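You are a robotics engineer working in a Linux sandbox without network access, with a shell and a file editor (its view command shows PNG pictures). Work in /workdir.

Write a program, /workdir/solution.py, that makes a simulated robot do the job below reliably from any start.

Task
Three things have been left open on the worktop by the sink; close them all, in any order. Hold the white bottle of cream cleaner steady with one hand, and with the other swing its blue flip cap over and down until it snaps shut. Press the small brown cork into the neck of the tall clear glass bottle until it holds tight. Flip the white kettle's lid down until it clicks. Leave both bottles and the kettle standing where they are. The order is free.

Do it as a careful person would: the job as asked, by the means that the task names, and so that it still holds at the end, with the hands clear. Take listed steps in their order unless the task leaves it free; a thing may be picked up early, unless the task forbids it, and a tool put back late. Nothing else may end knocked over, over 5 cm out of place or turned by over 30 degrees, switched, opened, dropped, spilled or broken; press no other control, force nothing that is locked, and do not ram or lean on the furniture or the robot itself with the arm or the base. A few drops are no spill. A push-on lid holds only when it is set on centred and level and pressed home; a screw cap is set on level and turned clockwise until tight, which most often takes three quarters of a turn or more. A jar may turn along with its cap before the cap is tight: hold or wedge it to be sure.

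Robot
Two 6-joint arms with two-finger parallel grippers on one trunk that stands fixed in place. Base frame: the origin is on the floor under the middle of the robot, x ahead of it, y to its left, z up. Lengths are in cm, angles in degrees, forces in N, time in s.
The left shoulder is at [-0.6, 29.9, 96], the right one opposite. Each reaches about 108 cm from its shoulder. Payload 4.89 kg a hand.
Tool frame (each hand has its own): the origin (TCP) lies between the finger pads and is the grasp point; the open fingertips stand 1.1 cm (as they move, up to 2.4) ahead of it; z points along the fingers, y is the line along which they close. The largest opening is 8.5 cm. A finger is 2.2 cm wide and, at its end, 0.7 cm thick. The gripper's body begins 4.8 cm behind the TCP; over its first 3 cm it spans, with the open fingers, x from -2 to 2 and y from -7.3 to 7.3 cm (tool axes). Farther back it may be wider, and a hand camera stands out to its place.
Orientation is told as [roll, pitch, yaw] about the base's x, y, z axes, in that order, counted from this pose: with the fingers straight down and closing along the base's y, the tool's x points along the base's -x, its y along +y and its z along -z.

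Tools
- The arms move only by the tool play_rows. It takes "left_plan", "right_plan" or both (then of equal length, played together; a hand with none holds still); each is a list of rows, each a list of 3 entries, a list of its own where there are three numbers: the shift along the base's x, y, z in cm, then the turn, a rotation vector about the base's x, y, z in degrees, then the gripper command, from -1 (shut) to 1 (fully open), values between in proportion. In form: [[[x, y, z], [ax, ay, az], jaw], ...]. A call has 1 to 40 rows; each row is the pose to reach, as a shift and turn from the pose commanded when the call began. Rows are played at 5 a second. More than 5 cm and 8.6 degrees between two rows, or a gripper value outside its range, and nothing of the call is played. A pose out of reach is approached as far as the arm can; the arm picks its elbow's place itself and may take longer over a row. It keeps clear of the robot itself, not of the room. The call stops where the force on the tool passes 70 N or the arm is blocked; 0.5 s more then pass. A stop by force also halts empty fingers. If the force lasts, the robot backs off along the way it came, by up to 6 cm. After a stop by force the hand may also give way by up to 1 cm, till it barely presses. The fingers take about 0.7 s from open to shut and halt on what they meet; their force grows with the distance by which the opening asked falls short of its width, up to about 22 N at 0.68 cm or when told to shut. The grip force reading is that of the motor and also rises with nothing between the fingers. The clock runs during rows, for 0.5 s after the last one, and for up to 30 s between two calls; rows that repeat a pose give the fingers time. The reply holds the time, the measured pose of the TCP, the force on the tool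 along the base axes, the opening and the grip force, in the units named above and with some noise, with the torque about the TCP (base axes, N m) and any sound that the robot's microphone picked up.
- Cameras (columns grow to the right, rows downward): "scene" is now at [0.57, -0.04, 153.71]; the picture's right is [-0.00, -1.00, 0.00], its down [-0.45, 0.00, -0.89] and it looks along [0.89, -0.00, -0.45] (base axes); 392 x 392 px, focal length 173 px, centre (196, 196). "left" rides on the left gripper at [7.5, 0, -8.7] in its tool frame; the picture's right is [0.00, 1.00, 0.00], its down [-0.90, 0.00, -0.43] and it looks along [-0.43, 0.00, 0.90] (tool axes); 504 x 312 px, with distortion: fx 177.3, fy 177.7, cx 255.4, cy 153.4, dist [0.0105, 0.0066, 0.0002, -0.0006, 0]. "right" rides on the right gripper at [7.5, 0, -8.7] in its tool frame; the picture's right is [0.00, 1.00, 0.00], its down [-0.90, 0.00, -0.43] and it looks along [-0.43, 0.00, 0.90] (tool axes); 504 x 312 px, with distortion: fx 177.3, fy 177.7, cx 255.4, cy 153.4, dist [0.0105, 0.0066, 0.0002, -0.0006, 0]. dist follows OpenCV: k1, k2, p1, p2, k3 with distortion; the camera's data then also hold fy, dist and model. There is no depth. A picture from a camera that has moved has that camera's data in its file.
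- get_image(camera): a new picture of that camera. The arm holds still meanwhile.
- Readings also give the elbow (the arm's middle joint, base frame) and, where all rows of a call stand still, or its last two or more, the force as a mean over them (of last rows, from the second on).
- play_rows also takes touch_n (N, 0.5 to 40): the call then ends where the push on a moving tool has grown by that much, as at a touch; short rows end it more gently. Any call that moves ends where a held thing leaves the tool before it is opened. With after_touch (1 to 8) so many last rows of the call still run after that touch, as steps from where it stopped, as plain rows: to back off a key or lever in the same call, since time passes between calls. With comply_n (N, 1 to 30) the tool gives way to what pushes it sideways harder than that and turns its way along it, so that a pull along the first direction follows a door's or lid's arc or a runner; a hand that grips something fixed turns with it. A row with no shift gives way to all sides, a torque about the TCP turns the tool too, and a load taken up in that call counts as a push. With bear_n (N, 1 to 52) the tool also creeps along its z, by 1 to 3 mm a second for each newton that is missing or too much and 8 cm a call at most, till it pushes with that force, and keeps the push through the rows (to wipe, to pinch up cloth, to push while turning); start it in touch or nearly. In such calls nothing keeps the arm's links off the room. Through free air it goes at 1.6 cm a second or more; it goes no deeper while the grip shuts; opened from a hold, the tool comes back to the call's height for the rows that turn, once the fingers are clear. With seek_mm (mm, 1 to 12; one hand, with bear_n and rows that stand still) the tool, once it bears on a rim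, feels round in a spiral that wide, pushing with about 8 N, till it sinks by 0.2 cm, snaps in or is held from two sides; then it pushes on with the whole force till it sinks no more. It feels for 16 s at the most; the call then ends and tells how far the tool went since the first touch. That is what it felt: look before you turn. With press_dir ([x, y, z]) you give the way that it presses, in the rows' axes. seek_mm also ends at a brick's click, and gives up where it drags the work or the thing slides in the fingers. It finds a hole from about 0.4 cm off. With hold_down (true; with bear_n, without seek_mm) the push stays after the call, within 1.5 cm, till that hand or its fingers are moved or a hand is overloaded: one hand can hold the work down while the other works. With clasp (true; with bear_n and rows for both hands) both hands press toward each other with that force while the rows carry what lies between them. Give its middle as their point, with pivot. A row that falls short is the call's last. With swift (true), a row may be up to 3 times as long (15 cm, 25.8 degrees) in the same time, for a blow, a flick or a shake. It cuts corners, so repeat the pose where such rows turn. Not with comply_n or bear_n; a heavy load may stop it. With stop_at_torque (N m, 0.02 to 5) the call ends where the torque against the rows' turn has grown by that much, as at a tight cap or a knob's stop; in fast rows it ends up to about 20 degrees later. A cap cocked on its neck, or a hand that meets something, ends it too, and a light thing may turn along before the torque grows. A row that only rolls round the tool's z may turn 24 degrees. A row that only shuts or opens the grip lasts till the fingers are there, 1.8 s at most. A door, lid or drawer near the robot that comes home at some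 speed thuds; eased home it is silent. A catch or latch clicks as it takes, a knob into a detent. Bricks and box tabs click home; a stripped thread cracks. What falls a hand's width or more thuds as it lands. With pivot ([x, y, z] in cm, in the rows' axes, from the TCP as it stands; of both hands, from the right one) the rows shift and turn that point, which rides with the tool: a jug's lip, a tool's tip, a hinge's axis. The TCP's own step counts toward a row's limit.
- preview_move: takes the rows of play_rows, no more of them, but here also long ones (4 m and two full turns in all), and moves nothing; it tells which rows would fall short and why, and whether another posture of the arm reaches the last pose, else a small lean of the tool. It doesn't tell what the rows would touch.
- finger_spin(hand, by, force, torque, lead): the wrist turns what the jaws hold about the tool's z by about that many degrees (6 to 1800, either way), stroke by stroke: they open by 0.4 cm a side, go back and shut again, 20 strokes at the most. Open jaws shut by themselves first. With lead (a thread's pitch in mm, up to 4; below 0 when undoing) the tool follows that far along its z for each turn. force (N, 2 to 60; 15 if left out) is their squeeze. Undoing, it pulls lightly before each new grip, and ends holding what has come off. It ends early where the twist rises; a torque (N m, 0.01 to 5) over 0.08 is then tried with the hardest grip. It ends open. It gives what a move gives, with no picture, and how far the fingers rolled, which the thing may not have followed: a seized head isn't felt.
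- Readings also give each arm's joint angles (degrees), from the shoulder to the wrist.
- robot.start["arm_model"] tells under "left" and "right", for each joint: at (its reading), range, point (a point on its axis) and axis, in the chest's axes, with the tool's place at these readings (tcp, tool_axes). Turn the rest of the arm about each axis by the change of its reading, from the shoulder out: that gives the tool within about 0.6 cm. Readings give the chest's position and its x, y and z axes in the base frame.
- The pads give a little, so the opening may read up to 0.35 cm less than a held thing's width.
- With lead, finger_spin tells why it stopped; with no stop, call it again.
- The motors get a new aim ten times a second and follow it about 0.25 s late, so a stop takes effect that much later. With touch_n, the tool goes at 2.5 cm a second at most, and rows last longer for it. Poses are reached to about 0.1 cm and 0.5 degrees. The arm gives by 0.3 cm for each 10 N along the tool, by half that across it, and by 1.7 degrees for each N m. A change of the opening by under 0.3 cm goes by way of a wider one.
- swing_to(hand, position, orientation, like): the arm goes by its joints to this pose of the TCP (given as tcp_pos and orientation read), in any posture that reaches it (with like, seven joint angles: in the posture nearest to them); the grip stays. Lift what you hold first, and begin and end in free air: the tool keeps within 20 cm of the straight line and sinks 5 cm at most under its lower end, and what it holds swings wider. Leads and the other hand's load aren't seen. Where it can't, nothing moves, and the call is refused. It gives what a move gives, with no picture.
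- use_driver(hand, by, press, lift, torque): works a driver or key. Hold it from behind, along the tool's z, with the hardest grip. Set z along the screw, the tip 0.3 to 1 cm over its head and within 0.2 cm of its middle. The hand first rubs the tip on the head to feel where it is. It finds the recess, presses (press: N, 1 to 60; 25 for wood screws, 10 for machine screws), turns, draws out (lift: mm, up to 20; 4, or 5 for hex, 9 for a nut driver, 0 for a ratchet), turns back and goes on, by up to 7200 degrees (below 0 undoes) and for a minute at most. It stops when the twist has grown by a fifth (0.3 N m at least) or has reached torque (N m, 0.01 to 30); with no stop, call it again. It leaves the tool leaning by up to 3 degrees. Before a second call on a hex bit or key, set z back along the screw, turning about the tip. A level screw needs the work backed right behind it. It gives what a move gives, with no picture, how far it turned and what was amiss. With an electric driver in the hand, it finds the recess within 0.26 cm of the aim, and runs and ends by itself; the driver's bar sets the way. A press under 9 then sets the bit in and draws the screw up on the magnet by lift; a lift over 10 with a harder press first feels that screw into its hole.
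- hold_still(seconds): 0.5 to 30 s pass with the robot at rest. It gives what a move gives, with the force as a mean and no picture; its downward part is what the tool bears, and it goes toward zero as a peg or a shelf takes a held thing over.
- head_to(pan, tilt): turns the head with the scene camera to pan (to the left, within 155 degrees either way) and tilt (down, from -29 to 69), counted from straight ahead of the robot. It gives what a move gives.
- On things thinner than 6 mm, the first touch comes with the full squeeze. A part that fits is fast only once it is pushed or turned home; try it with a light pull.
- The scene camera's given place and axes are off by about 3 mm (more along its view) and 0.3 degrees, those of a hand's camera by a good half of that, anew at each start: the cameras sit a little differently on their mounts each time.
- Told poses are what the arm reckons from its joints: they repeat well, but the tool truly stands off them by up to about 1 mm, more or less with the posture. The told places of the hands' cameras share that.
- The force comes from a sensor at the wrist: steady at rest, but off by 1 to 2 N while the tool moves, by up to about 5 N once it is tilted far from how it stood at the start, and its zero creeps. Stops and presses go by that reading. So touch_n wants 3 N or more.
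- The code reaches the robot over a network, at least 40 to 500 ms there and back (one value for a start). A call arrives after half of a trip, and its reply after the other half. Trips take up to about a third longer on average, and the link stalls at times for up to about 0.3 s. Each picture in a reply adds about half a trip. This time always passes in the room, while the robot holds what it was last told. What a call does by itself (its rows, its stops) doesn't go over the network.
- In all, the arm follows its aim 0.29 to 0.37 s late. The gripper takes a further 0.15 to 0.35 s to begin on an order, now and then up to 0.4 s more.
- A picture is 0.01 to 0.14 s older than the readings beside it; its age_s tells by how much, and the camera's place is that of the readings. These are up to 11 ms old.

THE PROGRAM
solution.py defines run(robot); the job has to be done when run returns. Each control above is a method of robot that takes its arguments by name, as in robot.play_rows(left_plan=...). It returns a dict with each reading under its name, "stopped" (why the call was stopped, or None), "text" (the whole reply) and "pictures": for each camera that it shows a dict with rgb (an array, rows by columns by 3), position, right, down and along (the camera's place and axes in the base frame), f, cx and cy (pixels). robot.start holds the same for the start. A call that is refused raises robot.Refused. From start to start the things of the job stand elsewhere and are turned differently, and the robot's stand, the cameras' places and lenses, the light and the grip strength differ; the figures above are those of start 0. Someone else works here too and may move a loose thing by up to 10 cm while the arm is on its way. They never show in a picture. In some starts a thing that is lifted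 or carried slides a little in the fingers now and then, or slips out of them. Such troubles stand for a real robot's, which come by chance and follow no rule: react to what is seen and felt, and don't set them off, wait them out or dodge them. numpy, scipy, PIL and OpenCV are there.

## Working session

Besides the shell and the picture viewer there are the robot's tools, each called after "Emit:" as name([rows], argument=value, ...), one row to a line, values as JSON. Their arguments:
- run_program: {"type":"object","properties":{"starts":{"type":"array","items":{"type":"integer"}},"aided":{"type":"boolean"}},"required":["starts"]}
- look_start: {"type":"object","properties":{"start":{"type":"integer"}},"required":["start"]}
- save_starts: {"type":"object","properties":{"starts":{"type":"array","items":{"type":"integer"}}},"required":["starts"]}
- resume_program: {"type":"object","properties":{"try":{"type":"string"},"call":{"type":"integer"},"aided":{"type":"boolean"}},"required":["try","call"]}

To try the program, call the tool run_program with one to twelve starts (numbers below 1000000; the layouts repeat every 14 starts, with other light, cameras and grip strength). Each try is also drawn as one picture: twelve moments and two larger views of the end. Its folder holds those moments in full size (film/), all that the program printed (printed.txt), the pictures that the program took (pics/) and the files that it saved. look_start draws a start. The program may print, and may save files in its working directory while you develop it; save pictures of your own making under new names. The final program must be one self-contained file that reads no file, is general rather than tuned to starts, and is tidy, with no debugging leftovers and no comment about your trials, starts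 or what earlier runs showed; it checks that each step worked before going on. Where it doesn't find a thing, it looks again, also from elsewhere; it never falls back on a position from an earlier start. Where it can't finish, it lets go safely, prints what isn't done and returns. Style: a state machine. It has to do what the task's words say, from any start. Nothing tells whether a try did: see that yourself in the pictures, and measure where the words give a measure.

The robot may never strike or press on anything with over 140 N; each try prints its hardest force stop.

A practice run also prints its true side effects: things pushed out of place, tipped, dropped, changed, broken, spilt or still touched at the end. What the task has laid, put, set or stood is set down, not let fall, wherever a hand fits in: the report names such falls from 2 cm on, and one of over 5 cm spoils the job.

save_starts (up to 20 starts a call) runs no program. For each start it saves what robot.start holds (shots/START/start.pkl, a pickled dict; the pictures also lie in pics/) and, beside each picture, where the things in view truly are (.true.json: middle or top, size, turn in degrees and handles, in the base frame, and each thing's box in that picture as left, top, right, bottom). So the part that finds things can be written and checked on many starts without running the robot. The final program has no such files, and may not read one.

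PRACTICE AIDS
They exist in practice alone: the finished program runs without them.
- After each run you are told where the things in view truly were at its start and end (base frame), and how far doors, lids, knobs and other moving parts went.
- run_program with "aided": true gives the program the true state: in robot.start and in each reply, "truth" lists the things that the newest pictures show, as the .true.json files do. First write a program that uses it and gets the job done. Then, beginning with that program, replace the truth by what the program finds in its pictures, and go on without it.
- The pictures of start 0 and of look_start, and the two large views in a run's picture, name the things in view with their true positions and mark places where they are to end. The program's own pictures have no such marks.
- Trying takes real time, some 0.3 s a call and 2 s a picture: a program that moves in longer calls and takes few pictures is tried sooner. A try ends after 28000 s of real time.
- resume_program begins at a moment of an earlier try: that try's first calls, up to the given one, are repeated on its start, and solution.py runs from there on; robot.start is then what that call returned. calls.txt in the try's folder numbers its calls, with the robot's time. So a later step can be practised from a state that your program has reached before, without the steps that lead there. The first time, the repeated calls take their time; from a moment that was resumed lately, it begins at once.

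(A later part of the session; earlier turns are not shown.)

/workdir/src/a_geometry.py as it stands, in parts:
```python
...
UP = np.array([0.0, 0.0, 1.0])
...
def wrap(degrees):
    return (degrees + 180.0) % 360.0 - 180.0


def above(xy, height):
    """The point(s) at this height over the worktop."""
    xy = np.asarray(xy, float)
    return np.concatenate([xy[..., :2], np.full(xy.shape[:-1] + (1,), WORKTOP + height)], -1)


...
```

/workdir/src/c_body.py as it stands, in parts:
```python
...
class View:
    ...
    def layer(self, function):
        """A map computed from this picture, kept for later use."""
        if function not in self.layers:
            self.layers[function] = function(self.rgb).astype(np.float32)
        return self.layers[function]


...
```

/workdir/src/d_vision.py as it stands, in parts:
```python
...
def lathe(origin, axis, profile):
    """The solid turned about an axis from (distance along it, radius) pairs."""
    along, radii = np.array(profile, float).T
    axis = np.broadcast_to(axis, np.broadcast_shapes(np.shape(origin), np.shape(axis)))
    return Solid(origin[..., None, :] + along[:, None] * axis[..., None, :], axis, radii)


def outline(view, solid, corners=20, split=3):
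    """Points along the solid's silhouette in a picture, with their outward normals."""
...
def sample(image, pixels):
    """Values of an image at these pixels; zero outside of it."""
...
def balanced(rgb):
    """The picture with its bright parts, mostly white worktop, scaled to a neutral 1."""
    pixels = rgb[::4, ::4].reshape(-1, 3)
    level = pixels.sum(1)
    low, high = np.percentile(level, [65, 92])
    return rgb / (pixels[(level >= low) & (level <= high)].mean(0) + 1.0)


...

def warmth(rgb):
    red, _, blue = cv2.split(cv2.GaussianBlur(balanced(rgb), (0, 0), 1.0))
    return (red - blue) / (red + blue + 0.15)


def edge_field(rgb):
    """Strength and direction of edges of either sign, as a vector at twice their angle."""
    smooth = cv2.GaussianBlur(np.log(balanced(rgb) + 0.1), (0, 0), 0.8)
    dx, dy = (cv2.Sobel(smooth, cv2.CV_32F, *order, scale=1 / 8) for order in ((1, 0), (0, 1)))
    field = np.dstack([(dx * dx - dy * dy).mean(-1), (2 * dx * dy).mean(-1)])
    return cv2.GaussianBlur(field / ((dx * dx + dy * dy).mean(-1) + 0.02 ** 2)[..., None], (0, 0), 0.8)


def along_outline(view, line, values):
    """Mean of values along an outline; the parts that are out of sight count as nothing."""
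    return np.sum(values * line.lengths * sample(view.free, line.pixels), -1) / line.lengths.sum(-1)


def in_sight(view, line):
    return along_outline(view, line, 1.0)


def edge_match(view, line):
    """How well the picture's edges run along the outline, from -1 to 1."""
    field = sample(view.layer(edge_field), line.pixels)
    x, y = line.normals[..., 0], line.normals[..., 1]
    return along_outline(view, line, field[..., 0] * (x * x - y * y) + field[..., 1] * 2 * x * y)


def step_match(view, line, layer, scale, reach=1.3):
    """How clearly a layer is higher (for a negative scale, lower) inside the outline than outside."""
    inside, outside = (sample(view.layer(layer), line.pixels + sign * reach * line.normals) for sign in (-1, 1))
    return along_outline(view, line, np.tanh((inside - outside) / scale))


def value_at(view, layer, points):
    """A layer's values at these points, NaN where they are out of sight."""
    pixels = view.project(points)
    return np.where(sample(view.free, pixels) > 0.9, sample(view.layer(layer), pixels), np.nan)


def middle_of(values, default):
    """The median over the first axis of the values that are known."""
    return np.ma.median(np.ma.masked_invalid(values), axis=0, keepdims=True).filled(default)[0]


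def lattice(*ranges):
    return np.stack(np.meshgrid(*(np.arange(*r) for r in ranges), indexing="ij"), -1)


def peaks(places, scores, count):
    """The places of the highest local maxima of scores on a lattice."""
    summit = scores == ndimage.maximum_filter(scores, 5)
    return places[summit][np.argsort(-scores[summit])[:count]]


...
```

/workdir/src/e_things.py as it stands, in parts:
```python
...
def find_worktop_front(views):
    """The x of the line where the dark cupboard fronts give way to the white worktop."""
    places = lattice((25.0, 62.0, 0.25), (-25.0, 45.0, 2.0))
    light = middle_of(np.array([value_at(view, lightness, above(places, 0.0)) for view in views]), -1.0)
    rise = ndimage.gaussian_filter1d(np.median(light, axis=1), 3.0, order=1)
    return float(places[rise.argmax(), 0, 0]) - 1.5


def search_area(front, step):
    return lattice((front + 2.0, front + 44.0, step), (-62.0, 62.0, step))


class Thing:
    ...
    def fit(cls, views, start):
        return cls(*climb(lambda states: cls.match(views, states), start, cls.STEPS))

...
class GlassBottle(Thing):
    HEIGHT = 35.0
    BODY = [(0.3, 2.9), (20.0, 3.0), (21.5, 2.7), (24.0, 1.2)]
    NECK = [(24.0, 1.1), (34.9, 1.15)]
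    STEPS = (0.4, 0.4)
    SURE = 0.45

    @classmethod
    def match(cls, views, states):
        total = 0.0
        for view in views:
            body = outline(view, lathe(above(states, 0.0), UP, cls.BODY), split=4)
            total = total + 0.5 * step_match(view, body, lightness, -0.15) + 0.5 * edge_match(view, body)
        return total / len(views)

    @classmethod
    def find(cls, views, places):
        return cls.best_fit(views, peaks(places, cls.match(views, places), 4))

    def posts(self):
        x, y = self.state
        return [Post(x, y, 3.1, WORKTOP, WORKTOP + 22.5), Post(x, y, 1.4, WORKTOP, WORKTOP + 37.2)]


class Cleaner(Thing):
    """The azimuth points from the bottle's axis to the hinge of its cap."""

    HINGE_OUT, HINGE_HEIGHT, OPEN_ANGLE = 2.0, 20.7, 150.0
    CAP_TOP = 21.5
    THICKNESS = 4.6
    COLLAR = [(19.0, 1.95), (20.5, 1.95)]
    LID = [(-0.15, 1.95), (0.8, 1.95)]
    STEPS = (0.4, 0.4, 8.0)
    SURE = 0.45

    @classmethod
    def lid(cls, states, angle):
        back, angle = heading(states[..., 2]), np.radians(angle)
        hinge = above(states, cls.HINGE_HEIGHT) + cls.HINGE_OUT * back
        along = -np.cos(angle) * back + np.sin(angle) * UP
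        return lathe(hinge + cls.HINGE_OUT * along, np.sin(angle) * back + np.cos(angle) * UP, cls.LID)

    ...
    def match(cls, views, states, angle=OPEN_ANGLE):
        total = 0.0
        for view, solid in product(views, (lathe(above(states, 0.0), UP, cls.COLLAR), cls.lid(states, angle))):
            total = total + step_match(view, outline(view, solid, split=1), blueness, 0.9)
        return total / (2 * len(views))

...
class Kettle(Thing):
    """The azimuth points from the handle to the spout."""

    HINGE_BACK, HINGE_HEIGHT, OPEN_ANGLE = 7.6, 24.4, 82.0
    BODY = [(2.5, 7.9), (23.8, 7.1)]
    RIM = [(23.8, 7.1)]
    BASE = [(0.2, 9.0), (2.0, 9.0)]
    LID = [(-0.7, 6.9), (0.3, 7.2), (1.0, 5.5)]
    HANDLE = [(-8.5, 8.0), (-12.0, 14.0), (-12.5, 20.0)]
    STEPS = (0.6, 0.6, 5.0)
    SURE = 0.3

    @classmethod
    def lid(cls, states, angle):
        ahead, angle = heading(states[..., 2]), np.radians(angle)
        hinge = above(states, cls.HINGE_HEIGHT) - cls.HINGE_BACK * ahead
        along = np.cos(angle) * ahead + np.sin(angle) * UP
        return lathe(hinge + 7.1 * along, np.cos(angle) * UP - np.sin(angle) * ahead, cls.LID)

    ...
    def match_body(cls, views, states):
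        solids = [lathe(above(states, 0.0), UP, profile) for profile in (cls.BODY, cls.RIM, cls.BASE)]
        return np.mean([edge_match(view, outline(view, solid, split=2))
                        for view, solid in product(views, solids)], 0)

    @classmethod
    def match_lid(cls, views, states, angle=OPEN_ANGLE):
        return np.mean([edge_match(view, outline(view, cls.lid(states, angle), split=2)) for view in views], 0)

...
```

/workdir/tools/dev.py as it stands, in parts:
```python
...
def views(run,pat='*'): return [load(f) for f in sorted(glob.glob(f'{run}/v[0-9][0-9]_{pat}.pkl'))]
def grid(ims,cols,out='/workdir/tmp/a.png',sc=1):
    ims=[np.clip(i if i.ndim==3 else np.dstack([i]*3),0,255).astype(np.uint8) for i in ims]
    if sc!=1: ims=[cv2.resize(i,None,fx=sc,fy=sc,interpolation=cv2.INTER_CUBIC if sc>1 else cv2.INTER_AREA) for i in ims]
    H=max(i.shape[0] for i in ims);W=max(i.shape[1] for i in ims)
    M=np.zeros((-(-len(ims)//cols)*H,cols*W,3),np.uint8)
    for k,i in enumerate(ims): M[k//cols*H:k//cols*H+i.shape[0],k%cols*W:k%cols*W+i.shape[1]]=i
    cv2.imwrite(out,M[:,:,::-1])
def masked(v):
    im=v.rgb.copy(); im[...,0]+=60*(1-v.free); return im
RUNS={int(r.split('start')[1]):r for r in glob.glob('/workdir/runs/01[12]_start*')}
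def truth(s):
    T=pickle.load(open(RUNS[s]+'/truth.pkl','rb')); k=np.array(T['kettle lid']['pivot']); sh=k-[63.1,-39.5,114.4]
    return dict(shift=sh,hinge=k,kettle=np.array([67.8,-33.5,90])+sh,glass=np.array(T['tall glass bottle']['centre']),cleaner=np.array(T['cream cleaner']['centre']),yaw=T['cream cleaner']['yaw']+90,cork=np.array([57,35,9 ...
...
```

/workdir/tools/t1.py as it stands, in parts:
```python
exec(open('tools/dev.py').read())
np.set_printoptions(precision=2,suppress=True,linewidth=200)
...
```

```bash
cd /workdir; cat >> tools/dev.py <<'E'
def crop(v,solids,half=40,sc=3,draw=True):
    L=[outline(v,s) for s in solids]; c=np.concatenate([l.pixels for l in L]).mean(0)
    M=np.array([[sc,0,(half-c[0])*sc],[0,sc,(half-c[1])*sc]]); im=cv2.warpAffine(masked(v),M,(2*half*sc,)*2,flags=cv2.INTER_CUBIC)
    if draw:
        for l in L:
            for p in l.pixels@M[:,:2].T+M[:,2]: cv2.circle(im,(int(round(p[0])),int(round(p[1]))),0,(0,255,0),-1)
    return im
E
python3 - <<'E'
exec(open('tools/dev.py').read())
ims=[]
for s in (0,12):
    T=truth(s); V=views(RUNS[s])
    for v in V[:5]+V[7:9]:
        so=lathe(above(T['glass'],0),UP,GlassBottle.BODY); l=outline(v,so)
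        print(s,'%.2f %.2f %.2f'%(step_match(v,l,lightness,-0.15),edge_match(v,l),in_sight(v,l)),end=' | ')
        ims.append(crop(v,[so],55,2))
    print()
for s in (8,):
    T=truth(s); V=views(RUNS[s]); st=np.r_[T['cleaner'][:2],T['yaw']]
    for v in V[:7]: ims.append(crop(v,[lathe(above(st,0),UP,Cleaner.COLLAR),Cleaner.lid(st,150)],22,5))
grid(ims,7)
E
```

```text
0 0.91 0.73 1.00 | 0 0.32 0.41 0.64 | 0 0.22 0.38 1.00 | 0 0.00 0.00 0.00 | 0 0.28 0.47 1.00 | 0 0.93 0.88 1.00 | 0 0.78 0.71 1.00 | 
12 0.35 0.52 1.00 | 12 -0.11 0.50 0.71 | 12 0.50 0.63 1.00 | 12 0.00 0.00 0.00 | 12 0.40 0.56 1.00 | 12 0.13 0.65 1.00 | 12 0.24 0.57 1.00 | 
```

View /workdir/tmp/a.png

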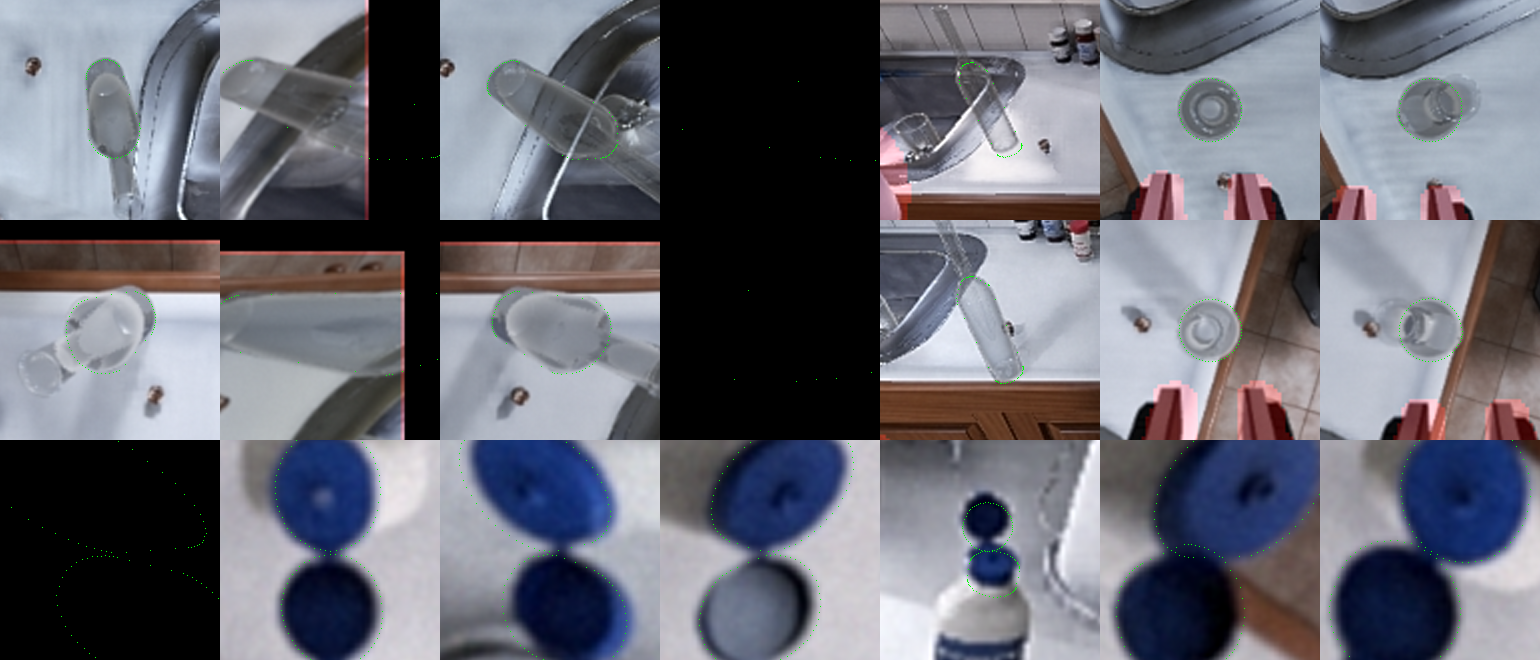

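```bash
cd /workdir; python3 - <<'E'
s=open('src/d_vision.py').read()
a=s.index('def along_outline'); b=s.index('def value_at')
s=s[:a]+'''def on_edge(view, line):
    """How well the picture's edges run along the outline at each of its points, from -1 to 1."""
    field = sample(view.layer(edge_field), line.pixels)
    x, y = line.normals[..., 0], line.normals[..., 1]
    return field[..., 0] * (x * x - y * y) + field[..., 1] * 2 * x * y


def step_across(view, line, layer, reach=1.3):
    """How much higher a layer is just inside the outline than just outside, at each of its points."""
    image = view.layer(layer)
    return sample(image, line.pixels - reach * line.normals) - sample(image, line.pixels + reach * line.normals)


def agreement(views, solid, evidence, split=2):
    """The mean of some evidence along those parts of a solid's outlines that are in sight."""
    total = seen = 0.0
    for view in views:
        line = outline(view, solid, split=split)
        weights = sample(view.free, line.pixels) * line.lengths / line.lengths.sum(-1, keepdims=True)
        total = total + np.sum(weights * evidence(view, line), -1)
        seen = seen + weights.sum(-1)
    return total / np.maximum(seen, 0.7 * len(views))


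'''+s[b:]
open('src/d_vision.py','w').write(s)
s=open('src/e_things.py').read()
s=s.replace('''        total = 0.0
        for view in views:
            body = outline(view, lathe(above(states, 0.0), UP, cls.BODY), split=4)
            total = total + 0.5 * step_match(view, body, lightness, -0.15) + 0.5 * edge_match(view, body)
        return total / len(views)
''','''        foot = above(states, 0.0)
        return (0.75 * agreement(views, lathe(foot, UP, cls.BODY), on_edge, split=4)
                + 0.25 * agreement(views, lathe(foot, UP, cls.NECK), on_edge, split=4))
''')
s=s.replace('''        total = 0.0
        for view, solid in product(views, (lathe(above(states, 0.0), UP, cls.COLLAR), cls.lid(states, angle))):
            total = total + step_match(view, outline(view, solid, split=1), blueness, 0.9)
        return total / (2 * len(views))
''','''        def blue_edge(view, line):
            return 0.6 * step_across(view, line, blueness) + 0.4 * on_edge(view, line)

        return (agreement(views, lathe(above(states, 0.0), UP, cls.COLLAR), blue_edge)
                + agreement(views, cls.lid(states, angle), blue_edge)) / 2
''')
s=s.replace('''        solids = [lathe(above(states, 0.0), UP, profile) for profile in (cls.BODY, cls.RIM, cls.BASE)]
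        return np.mean([edge_match(view, outline(view, solid, split=2))
                        for view, solid in product(views, solids)], 0)
''','''        return np.mean([agreement(views, lathe(above(states, 0.0), UP, profile), on_edge)
                        for profile in (cls.BODY, cls.RIM, cls.BASE)], 0)
''')
s=s.replace('''np.mean([edge_match(view, outline(view, cls.lid(states, angle), split=2)) for view in views], 0)''','''agreement(views, cls.lid(states, angle), on_edge)''')
s=s.replace("lathe(hinge + cls.HINGE_OUT * along,","lathe(hinge + cls.LID_OUT * along,").replace("    CAP_TOP = 21.5\n","    LID_OUT, CAP_TOP = 2.0, 21.5\n")
s=s.replace("lathe(hinge + 7.1 * along,","lathe(hinge + cls.LID_OUT * along,").replace("    HANDLE = [(-8.5, 8.0), (-12.0, 14.0), (-12.5, 20.0)]\n","    LID_OUT = 7.1\n")
open('src/e_things.py','w').write(s)
E
cat > tools/fitdims.py <<'E'
exec(open('tools/dev.py').read())
np.set_printoptions(precision=2,suppress=True,linewidth=200)
D=[(truth(s),views(RUNS[s])) for s in sorted(RUNS)]
def opt(name,setter,x0,score,steps):
    x=np.array(x0,float); steps=np.array(steps,float)*np.ones(len(x))
    def f(x): setter(x); return np.mean([score(T,V) for T,V in D])
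    b=b0=f(x)
    for it in range(3):
        for _ in range(3):
            ch=False
            for i in range(len(x)):
                for sg in(1,-1):
                    y=x.copy(); y[i]+=sg*steps[i]; v=f(y)
                    if v>b: x,b,ch=y,v,True; break
            if not ch: break
        steps/=2
    setter(x); print(name,x,'%.3f -> %.3f'%(b0,b),flush=True)
def sg(x): GlassBottle.BODY=[(x[0],x[1]),(x[2],x[3]),(x[4],x[5]),(24,x[6])]; GlassBottle.NECK=[(24,x[7]),(x[8],x[9])]
opt('glass',sg,[.3,2.9,20,3,21.5,2.7,1.2,1.1,34.9,1.15],lambda T,V:np.mean([GlassBottle.match([v],T['glass'][:2]) for v in V[:4]+V[7:]]),[.4,.1,.6,.1,.6,.2,.2,.1,.2,.1])
def sc(x): Cleaner.COLLAR=[(x[0],x[1]),(x[2],x[1])]; Cleaner.LID=[(x[3],x[4]),(x[5],x[4])]; Cleaner.LID_OUT=x[6]
opt('cap',sc,[19,1.95,20.5,-.15,1.95,.8,2],lambda T,V:Cleaner.match(V[:4]+V[5:7],np.r_[T['cleaner'][:2],T['yaw']]),.15)
def sk(x): Kettle.BODY=[(x[0],x[1]),(x[2],x[3])]; Kettle.RIM=[(x[4],x[5])]; Kettle.BASE=[(x[6],x[7]),(x[8],x[9])]
opt('kbody',sk,[2.5,7.9,23.8,7.1,23.8,7.1,.2,9,2,9],lambda T,V:Kettle.match_body(V[:7],np.r_[T['kettle'][:2],52]),.3)
def sl(x): Kettle.LID=[(x[0],x[1]),(x[2],x[3]),(x[4],x[5])]; Kettle.LID_OUT=x[6]
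opt('klid',sl,[-.7,6.9,.3,7.2,1,5.5,7.1],lambda T,V:Kettle.match_lid(V[:7],np.r_[T['kettle'][:2],52]),.3)
E
time python3 tools/fitdims.py
```

```text
glass [ 0.3   3.03 20.3   2.82 22.1   2.3   0.6   0.88 34.7   1.  ] 0.531 -> 0.552
cap [19.08  1.84 20.24 -0.04  1.76  0.8   2.  ] 0.555 -> 0.638
kbody [ 1.68  7.9  24.25  7.1  24.18  7.17  1.77  7.72  2.38  8.02] 0.384 -> 0.466
klid [-0.25  6.3   0.15  6.68  0.4   5.8   6.8 ] 0.315 -> 0.400
real	0m26.176s
user	0m25.169s
sys	0m1.123s
```

```bash
cd /workdir; python3 - <<'E'
s=open('src/e_things.py').read()
s=s.replace("[(0.3, 2.9), (20.0, 3.0), (21.5, 2.7), (24.0, 1.2)]","[(0.3, 3.0), (20.3, 2.87), (22.1, 2.3), (24.0, 1.0)]").replace("[(24.0, 1.1), (34.9, 1.15)]","[(24.0, 1.0), (34.8, 1.05)]")
s=s.replace("[(19.0, 1.95), (20.5, 1.95)]","[(19.1, 1.85), (20.3, 1.85)]").replace("[(-0.15, 1.95), (0.8, 1.95)]","[(0.0, 1.8), (0.8, 1.8)]")
s=s.replace("[(2.5, 7.9), (23.8, 7.1)]","[(2.0, 7.9), (24.2, 7.15)]").replace("[(23.8, 7.1)]","[(24.2, 7.15)]").replace("[(0.2, 9.0), (2.0, 9.0)]","[(1.8, 7.9), (2.3, 8.0)]").replace("[(-0.7, 6.9), (0.3, 7.2), (1.0, 5.5)]","[(-0.25, 6.4), (0.15, 6.7), (0.5, 5.8)]").replace("LID_OUT = 7.1","LID_OUT = 6.8")
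s+='''class Cork(Thing):
    """The state is the place of the middle of its head and, when it lies, the way its stem points."""

    RADIUS, HALF_HEAD, STEM_LENGTH = 1.14, 1.07, 1.35
    HEAD = [(-HALF_HEAD, RADIUS), (HALF_HEAD, RADIUS)]
    STEM = [(HALF_HEAD, 0.6), (HALF_HEAD + STEM_LENGTH, 0.6)]
    STEPS = (0.3, 0.3)
    SURE = 0.4
    LEVEL = HALF_HEAD + STEM_LENGTH

    @classmethod
    def match_pose(cls, views, middles, stems):
        def brown_edge(view, line):
            return 0.6 * step_across(view, line, corkness) + 0.4 * on_edge(view, line)

        return agreement(views, lathe(middles, stems, cls.HEAD), brown_edge)

    @classmethod
    def match(cls, views, states):
        return cls.match_pose(views, above(states, cls.LEVEL), -UP)

    @classmethod
    def find(cls, views, places):
        brown = middle_of(np.array([value_at(view, corkness, above(places, 1.8)) for view in views]), 0.0)
        spot = ndimage.gaussian_filter(brown, 1.0) - ndimage.maximum_filter(brown, footprint=RING)
        return [cls.fit(views, p) for p in peaks(places, spot, 4)]
RING = np.abs(np.linalg.norm(lattice((-7, 8, 1), (-7, 8, 1)), axis=-1) - 6) < 0.6

'''
open('src/e_things.py','w').write(s)
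s=open('src/d_vision.py').read()
a=s.index('def warmth'); b=s.index('def edge_field')
s=s[:a]+'''def corkness(rgb):
    """From 0 on the worktop to 1 on what is both darker and warmer in colour."""
    red, green, blue = cv2.split(cv2.GaussianBlur(balanced(rgb), (0, 0), 0.6))
    warm = (red - blue) / (red + blue + 0.15)
    return np.clip(1.2 * (0.85 - (red + green + blue) / 3), 0, 0.6) + np.clip(3.0 * (warm - 0.03), 0, 0.4)


'''+s[b:]
open('src/d_vision.py','w').write(s)
E
cat > tools/t1.py <<'E'
exec(open('tools/dev.py').read())
np.set_printoptions(precision=2,suppress=True,linewidth=220)
for s in sorted(RUNS):
    T=truth(s); V=views(RUNS[s]); S=V[:5]
    fr=find_worktop_front(S)
    pl=search_area(fr,0.8); sc=GlassBottle.match(S,pl); pk=peaks(pl,sc,3); G=[GlassBottle.fit(S,p) for p in pk]
    g1=GlassBottle.fit(V[7:8],G[0].state); g2=GlassBottle.fit(V[8:9],G[0].state)
    c=Cleaner.find(S,search_area(fr,0.5)); c1=Cleaner.fit(V[6:7],c.state)
    k=Kettle.find(S,search_area(fr,1.2)); k1=Kettle.fit(V[5:6],k.state)
    K=Cork.find(S,search_area(fr,0.5)); K1=Cork.fit(V[9:],K[0].state)
    print(s,'G',G[0].state-T['glass'][:2],np.array([g.score for g in G[:2]]),g1.state-T['glass'][:2],g2.state-T['glass'][:2],'%.2f'%g1.score,'cork',K[0].state-T['cork'][:2],np.array([g.score for g in K[:2]]),K1.state-T['cork'][:2],'%.2f'%K1.score)
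    print('    C',c.state[:2]-T['cleaner'][:2],'%.0f %.2f'%(wrap(c.state[2]-T['yaw']),c.score),c1.state[:2]-T['cleaner'][:2],'%.0f %.2f'%(wrap(c1.state[2]-T['yaw']),c1.score),'K',k.state[:2]-T['kettle'][:2],'%.0f %.2f'%(wrap(k.state[2]-52),k.score),k1.state[:2]-T['kettle'][:2],'%.0f %.2f'%(wrap(k1.state[2]-52),k1.score))
E
python3 tools/t1.py
```

```text
0 G [-0.15  0.12] [0.55 0.27] [0.1  0.05] [-0.13  0.15] 0.82 cork [-0.26  0.01] [0.48 0.13] [-0.07  0.14] 0.54
    C [-0.13  0.17] 0 0.63 [-0.31 -0.03] -0 0.86 K [-0.11  0.08] 1 0.41 [0.04 0.08] 10 0.66
1 G [-0.3  -0.25] [0.55 0.23] [0.27 0.27] [0.27 0.17] 0.72 cork [ 0.04 -0.56] [0.31 0.14] [0.31 0.04] 0.41
    C [-0.08 -0.2 ] -2 0.63 [-0.03 -0.2 ] 0 0.79 K [-0.01 -0.15] 5 0.47 [-0.01 -0.19] 0 0.63
2 G [-0.28 -0.15] [0.62 0.24] [0.05 0.02] [0.02 0.1 ] 0.72 cork [-0.46 -0.41] [0.35 0.11] [-0.08  0.02] 0.43
    C [-0.27 -0.15] 0 0.55 [-0.3  -0.12] 0 0.76 K [-0.06 -0.36] 4 0.44 [0.01 0.05] 9 0.65
3 G [-0.03 -0.25] [0.59 0.23] [-0.25  0.2 ] [-0.28  0.17] 0.73 cork [-0.04 -0.37] [0.44 0.13] [-0.29  0.13] 0.38
    C [ 0.05 -0.02] -2 0.69 [-0.27 -0.05] -0 0.76 K [0.2  0.15] 4 0.46 [0.2  0.26] 8 0.62
4 G [-0.08  0.12] [0.62 0.22] [ 0.3 -0.1] [-0.03 -0.03] 0.78 cork [-0.26 -0.09] [0.41 0.12] [ 0.1  -0.11] 0.42
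    C [-0.13  0.1 ] 1 0.60 [-0.13  0.  ] 0 0.73 K [ 0.1  -0.04] 4 0.45 [-0.12 -0.04] -2 0.55
5 G [0.12 0.27] [0.57 0.28] [-0.08 -0.2 ] [-0.18 -0.  ] 0.80 cork [-0.09  0.13] [0.41 0.08] [-0.22 -0.21] 0.45
    C [0.1  0.25] 2 0.64 [0.08 0.22] 1 0.61 K [0.2  0.51] 4 0.45 [0.16 0.03] -0 0.51
6 G [-0.   -0.05] [0.49 0.26] [ 0.22 -0.28] [ 0.12 -0.25] 0.61 cork [-0.11 -0.3 ] [0.46 0.14] [ 0.21 -0.28] 0.48
    C [-0.02  0.01] -2 0.66 [ 0.   -0.17] -4 0.56 K [ 0.09 -0.21] 3 0.48 [0.31 0.09] -8 0.62
7 G [ 0.12 -0.03] [0.54 0.25] [ 0.17 -0.15] [-0.08  0.1 ] 0.75 cork [-0.15  0.08] [0.42 0.07] [-0.17  0.  ] 0.44
    C [0.06 0.06] 0 0.67 [-0.29 -0.01] 0 0.81 K [0.31 0.38] 3 0.48 [0.31 0.3 ] 3 0.59
8 G [0.02 0.05] [0.58 0.26] [ 0.4 -0. ] [0.15 0.3 ] 0.77 cork [-0.32 -0.11] [0.35 0.2 ] [0.19 0.21] 0.39
    C [ 0.05 -0.08] 1 0.57 [ 0.05 -0.  ] 0 0.80 K [0.08 0.23] 3 0.46 [0.45 0.34] 8 0.63
9 G [-0.05  0.05] [0.65 0.28] [ 0.15 -0.18] [0.05 0.02] 0.82 cork [-0.23 -0.15] [0.48 0.11] [ 0.03 -0.11] 0.52
    C [-0.05  0.12] 0 0.64 [-0.1  0.1] 0 0.81 K [-0.09  0.06] 4 0.46 [-0.01  0.18] -2 0.53
10 G [ 0.12 -0.18] [0.58 0.23] [0.02 0.22] [0.07 0.2 ] 0.75 cork [-0.11 -0.3 ] [0.44 0.11] [0.08 0.04] 0.43
    C [ 0.08 -0.14] 0 0.64 [0.15 0.11] -0 0.73 K [0.15 0.05] 2 0.47 [0.38 0.09] 10 0.61
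11 G [-0.43 -0.  ] [0.61 0.25] [0.32 0.25] [0.02 0.3 ] 0.77 cork [-0.52 -0.28] [0.44 0.16] [0.04 0.26] 0.42
    C [-0.33 -0.15] 0 0.57 [ 0.19 -0.03] 0 0.76 K [-0.19  0.04] 2 0.45 [0.34 0.15] -3 0.69
12 G [-0.15 -0.1 ] [0.51 0.23] [0.12 0.07] [-0.2  -0.08] 0.70 cork [-0.22 -0.31] [0.42 0.07] [ 0.16 -0.14] 0.42
    C [-0.13 -0.22] -0 0.67 [-0.16 -0.19] 0 0.81 K [-0.27 -0.11] 4 0.43 [0.33 0.04] 5 0.67
13 G [-0.13  0.02] [0.69 0.3 ] [ 0.27 -0.3 ] [-0.   -0.18] 0.81 cork [-0.2  -0.32] [0.45 0.08] [ 0.34 -0.26] 0.44
    C [-0.09 -0.02] -1 0.67 [-0.07 -0.17] -1 0.84 K [0.1  0.06] 3 0.49 [-0.35 -0.05] -3 0.55
```

```bash
cd /workdir; ls; ls src tools exp runs; cat src/a_geometry.py src/b_arm.py
```

```text
exp
pics
runs
shots
solution.py
src
start0
tmp
tools
exp:
base.py
e1.py
e2.py
e3.py
e4.py
e5.py
e6.py
e7.py
e8.py
e9.py
rec.py

runs:
002_start1
003_start0
004_start0
005_start0
006_start0
007_start0
008_start0
009_start0
010_start0
011_start0
011_start9
012_start1
012_start10
012_start11
012_start12
012_start13
012_start2
012_start3
012_start4
012_start5
012_start6
012_start7
012_start8

src:
a_geometry.py
b_arm.py
c_body.py
d_vision.py
e_things.py

tools:
cam.py
dev.py
fitdims.py
mont.py
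summ.py
t1.py
"""Close the cream cleaner's flip cap, cork the glass bottle and shut the kettle's lid.

Lengths are in cm and forces in N, in the robot's base frame.  Things are found by fitting
their known shapes to the camera pictures; every arm path is checked against a model of the
room before it is played.  The job itself is the state machine at the end of the file.
"""
from collections import namedtuple
from itertools import product

import cv2
import numpy as np
from scipy import ndimage, optimize
from scipy.spatial.transform import Rotation

# ---------------------------------------------------------------------------------------------
# Geometry
# ---------------------------------------------------------------------------------------------

WORKTOP = 90.0                      # height of the worktop
SKYLINE = WORKTOP + 38.5            # nothing on the worktop is taller than this
UP = np.array([0.0, 0.0, 1.0])
FINGERS_DOWN = np.diag([-1.0, 1.0, -1.0])
CAMERA_IN_TOOL = np.array([7.5, 0.0, -8.7])
FULL_GAP = 8.5

Pose = namedtuple("Pose", "p R")


def unit(v):
    return v / np.linalg.norm(v, axis=-1, keepdims=True)


def heading(azimuth):
    """The level unit vector(s) at this azimuth (degrees)."""
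    a = np.radians(azimuth)
    return np.stack([np.cos(a), np.sin(a), np.zeros_like(a)], -1)


def azimuth_of(v):
    return np.degrees(np.arctan2(v[1], v[0]))


def wrap(degrees):
    return (degrees + 180.0) % 360.0 - 180.0


def above(xy, height):
    """The point(s) at this height over the worktop."""
    xy = np.asarray(xy, float)
    return np.concatenate([xy[..., :2], np.full(xy.shape[:-1] + (1,), WORKTOP + height)], -1)


def attitude(azimuth, tilt, roll=0.0):
    """Tool axes with the fingers leaning by tilt from straight down toward azimuth.

    With roll 0 the hand camera is on the under side, with roll 180 on the upper side.
    """
    lean = Rotation.from_euler("ZY", [azimuth, -tilt], degrees=True).as_matrix()
    return lean @ FINGERS_DOWN @ Rotation.from_euler("z", roll, degrees=True).as_matrix()


def turn_between(a, b):
    """The rotation vector (degrees) that takes the axes a to the axes b."""
    return Rotation.from_matrix(b @ np.swapaxes(a, -1, -2)).as_rotvec(degrees=True)


def interpolate(poses, step, turn_step):
    """Positions and axes along the straight lines through the poses, without the first pose."""
    places, axes = [], []
    for a, b in zip(poses, poses[1:]):
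        turn = np.zeros(3) if a.R is b.R else turn_between(a.R, b.R)
        count = max(1, int(np.ceil(max(np.linalg.norm(b.p - a.p) / step,
                                       np.linalg.norm(turn) / turn_step))))
        share = np.arange(1, count + 1)[:, None] / count
        places.append(a.p + share * (b.p - a.p))
        axes.append(Rotation.from_rotvec(share * turn, degrees=True).as_matrix() @ a.R)
    return np.concatenate(places), np.concatenate(axes)


def tip_ahead(gap):
    """How far the fingertips stand ahead of the TCP at this opening."""
    return 2.4 - 1.3 * (gap / FULL_GAP) ** 2.5


# ---------------------------------------------------------------------------------------------
# Models of the arms and of the room
# ---------------------------------------------------------------------------------------------

Balls = namedtuple("Balls", "centres radii")
Post = namedtuple("Post", "x y radius bottom top")
FINGER_BALLS = 12                   # the first balls of an arm are its finger pads


def hand_balls(gap):
    """Balls (x, y, z, radius in the tool frame) that fill the hand, its camera and the wrist."""
    tip, pad = tip_ahead(gap), gap / 2 + 0.35
    balls = [(x, side * pad, tip - back, 0.65)
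             for side in (1, -1) for x in (0.55, -0.55) for back in (0.5, 1.7, 3.0)]
    for side in (1, -1):
        balls += [(0, side * (pad + 0.7), tip - 4.8, 1.6), (0, side * (3.2 + gap / 4), -6.3, 2.1),
                  (0, side * (3.0 + gap / 6), -8.8, 2.1)]
    balls += [(0, 0, -7.0, 2.3), (7.9, 0, -10.3, 3.0), (4.8, 0, -12.0, 2.2)]
    balls += [(0, 0, -z, 4.0) for z in (9.8, 12.5, 15.0, 18.0, 21.0)] + [(0, 0, -25.5, 4.8)]
    return np.array(balls)


class Arm:
    """Kinematics of one arm (the right one mirrors the left).  Joint values are in radians."""

    LIMITS = np.radians([[-150, -75, 14, -55, 25, -168], [150, 100, 150, 250, 155, 168]])

    def __init__(self, side, model, chest):
        self.mirror = np.array([1.0, 1.0 if side == "left" else -1.0, 1.0])
        point = np.array(model["point"]) + chest
        across = np.array(model["axis"][1])
        link = point[4] - point[3]
        self.base = point[0] * self.mirror
        self.upper = np.linalg.norm(np.cross(point[3] - point[1], across))
        self.fore = np.linalg.norm(np.cross(link, across))
        self.offset = abs((point[5] - point[0]) @ across)
        knuckle, tool = np.array(model["axis"][5]), np.array(model["axis"][6])
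        self.knuckle = abs((point[6] - point[5]) @ knuckle)
        self.hand = abs((np.array(model["tcp"]) + chest - point[5]) @ tool)

    def _reflect(self, axes):
        return axes * self.mirror[:, None] * self.mirror

    def inverse(self, places, axes):
        """Joint values for tool poses, with the elbow up; NaN where a pose is out of reach."""
        axes = self._reflect(axes)
        tool_x, tool_z = axes[..., 0], axes[..., 2]
        wrist = places * self.mirror - self.hand * tool_z - self.base
        with np.errstate(invalid="ignore", divide="ignore"):
            pan = (-np.arcsin(self.offset / np.hypot(wrist[..., 0], wrist[..., 1]))
                   - np.arctan2(wrist[..., 1], wrist[..., 0]))
            out = heading(-np.degrees(pan))
            across = np.cross(UP, out)
            swing = np.arcsin(np.sum(tool_z * across, -1))
            link = unit(np.cross(tool_z, across))
            reach = np.sum((wrist - self.knuckle * link) * out, -1)
            rise = wrist[..., 2] - self.knuckle * link[..., 2]
            elbow = np.arccos((reach ** 2 + rise ** 2 - self.upper ** 2 - self.fore ** 2)
                              / (2 * self.upper * self.fore))
            lift = np.arctan2(reach, rise) - np.arctan2(self.fore * np.sin(elbow),
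                                                        self.upper + self.fore * np.cos(elbow))
            bend = lift + elbow + np.pi / 2 - np.arctan2(np.sum(link * out, -1), link[..., 2])
            roll = np.arctan2(np.sum(tool_x * np.cross(tool_z, link), -1), -np.sum(tool_x * link, -1))
        return np.stack([pan, lift, elbow, bend, swing + np.pi / 2, roll], -1)

    def allows(self, joints):
        """Whether these joint values are all within the arm's comfortable range."""
        return np.all((joints >= self.LIMITS[0]) & (joints <= self.LIMITS[1]), -1)

    def _skeleton(self, joints):
        pan, lift, elbow, bend, swing, roll = (joints[..., i, None] for i in range(6))
        out = heading(-np.degrees(pan[..., 0]))
        across = np.cross(UP, out)

        def leaning(angle):
            return np.sin(angle) * out + np.cos(angle) * UP

        link = leaning(lift + elbow - bend + np.pi / 2)
        middle = self.base + self.upper * leaning(lift)
        wrist = middle + self.fore * leaning(lift + elbow)
        tool_z = np.sin(swing) * np.cross(across, link) - np.cos(swing) * across
        tool_x = np.sin(roll) * np.cross(tool_z, link) - np.cos(roll) * link
        place = wrist - self.offset * across + self.knuckle * link + self.hand * tool_z
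        return across, link, middle, wrist, place, np.stack([tool_x, np.cross(tool_z, tool_x), tool_z], -1)

    def forward(self, joints):
        place, axes = self._skeleton(joints)[-2:]
        return place * self.mirror, self._reflect(axes)

    def balls(self, joints, gap):
        """Balls that fill the whole arm at these joint values."""
        across, link, middle, wrist, place, axes = self._skeleton(joints)
        hand = hand_balls(gap)
        centres = [place[..., None, :] + hand[:, :3] @ np.swapaxes(axes, -1, -2)]
        radii = [hand[:, 3]]
        aside = self.offset * across
        for a, b, radius, count in ((wrist - aside - 2 * link, wrist - aside + self.knuckle * link, 4.6, 4),
                                    (wrist + 2 * across, wrist - aside, 4.6, 5),
                                    (middle, wrist, 4.9, 9),
                                    (middle, middle - 1.2 * aside, 6.4, 4),
                                    (self.base - aside, middle - aside, 6.0, 8)):
            centres.append(a[..., None, :] + np.linspace(0, 1, count)[:, None] * (b - a)[..., None, :])
            radii.append(np.full(count, radius))
        return Balls(np.concatenate(centres, -2) * self.mirror, np.concatenate(radii))


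def distance_to_posts(points, posts):
    """Distance from each point to the nearest of some upright cylinders."""
    if not posts:
        return np.full(points.shape[:-1], np.inf)
    x, y, radius, bottom, top = np.array(posts).T
    level = np.hypot(points[..., 0, None] - x, points[..., 1, None] - y) - radius
    rise = np.maximum(points[..., 2, None] - top, bottom - points[..., 2, None])
    outside = np.hypot(np.maximum(level, 0), np.maximum(rise, 0))
    return (outside + np.minimum(np.maximum(level, rise), 0)).min(-1)


def distance_to_step(points, front, top):
    """Distance from each point to the block that lies beyond x = front and under z = top."""
    ahead, rise = front - points[..., 0], points[..., 2] - top
    return np.hypot(np.maximum(ahead, 0), np.maximum(rise, 0)) + np.minimum(np.maximum(ahead, rise), 0)


def distance_between(a, b):
    """Least distance between two sets of balls, for each posture of the first."""
    offsets = a.centres[..., :, None, :] - b.centres
    return (np.linalg.norm(offsets, axis=-1) - a.radii[:, None] - b.radii).min((-1, -2))


class Room:
    """The worktop with the clutter along its back, the wall and the robot's own mast."""

    MAST = [Post(-4.0, 0.0, 10.0, 0.0, 165.0)]

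    def __init__(self, front):
        self.front = front

    def clearance(self, balls, posts, fingers_near=()):
        """Least distance of the arm from the room and from the posts, for each posture.

        The finger pads may come near the worktop, and they may touch the posts in fingers_near.
        """
        points = balls.centres
        free = np.minimum.reduce([distance_to_step(points, self.front + 40.0, WORKTOP + 17.0),
                                  distance_to_step(points, self.front + 48.0, np.inf),
                                  distance_to_posts(points, list(posts) + self.MAST)])
        handled = np.minimum(distance_to_posts(points, list(fingers_near)),
                             distance_to_step(points, self.front, WORKTOP))
        handled[..., :FINGER_BALLS] = np.inf
        return (np.minimum(free, handled) - balls.radii).min(-1)

    def headroom(self, balls):
        """Least distance of the arm from the space in which anything on the worktop may stand."""
        over = (distance_to_step(balls.centres, self.front, SKYLINE) - balls.radii).min(-1)
        return np.minimum(over, self.clearance(balls, []))
```

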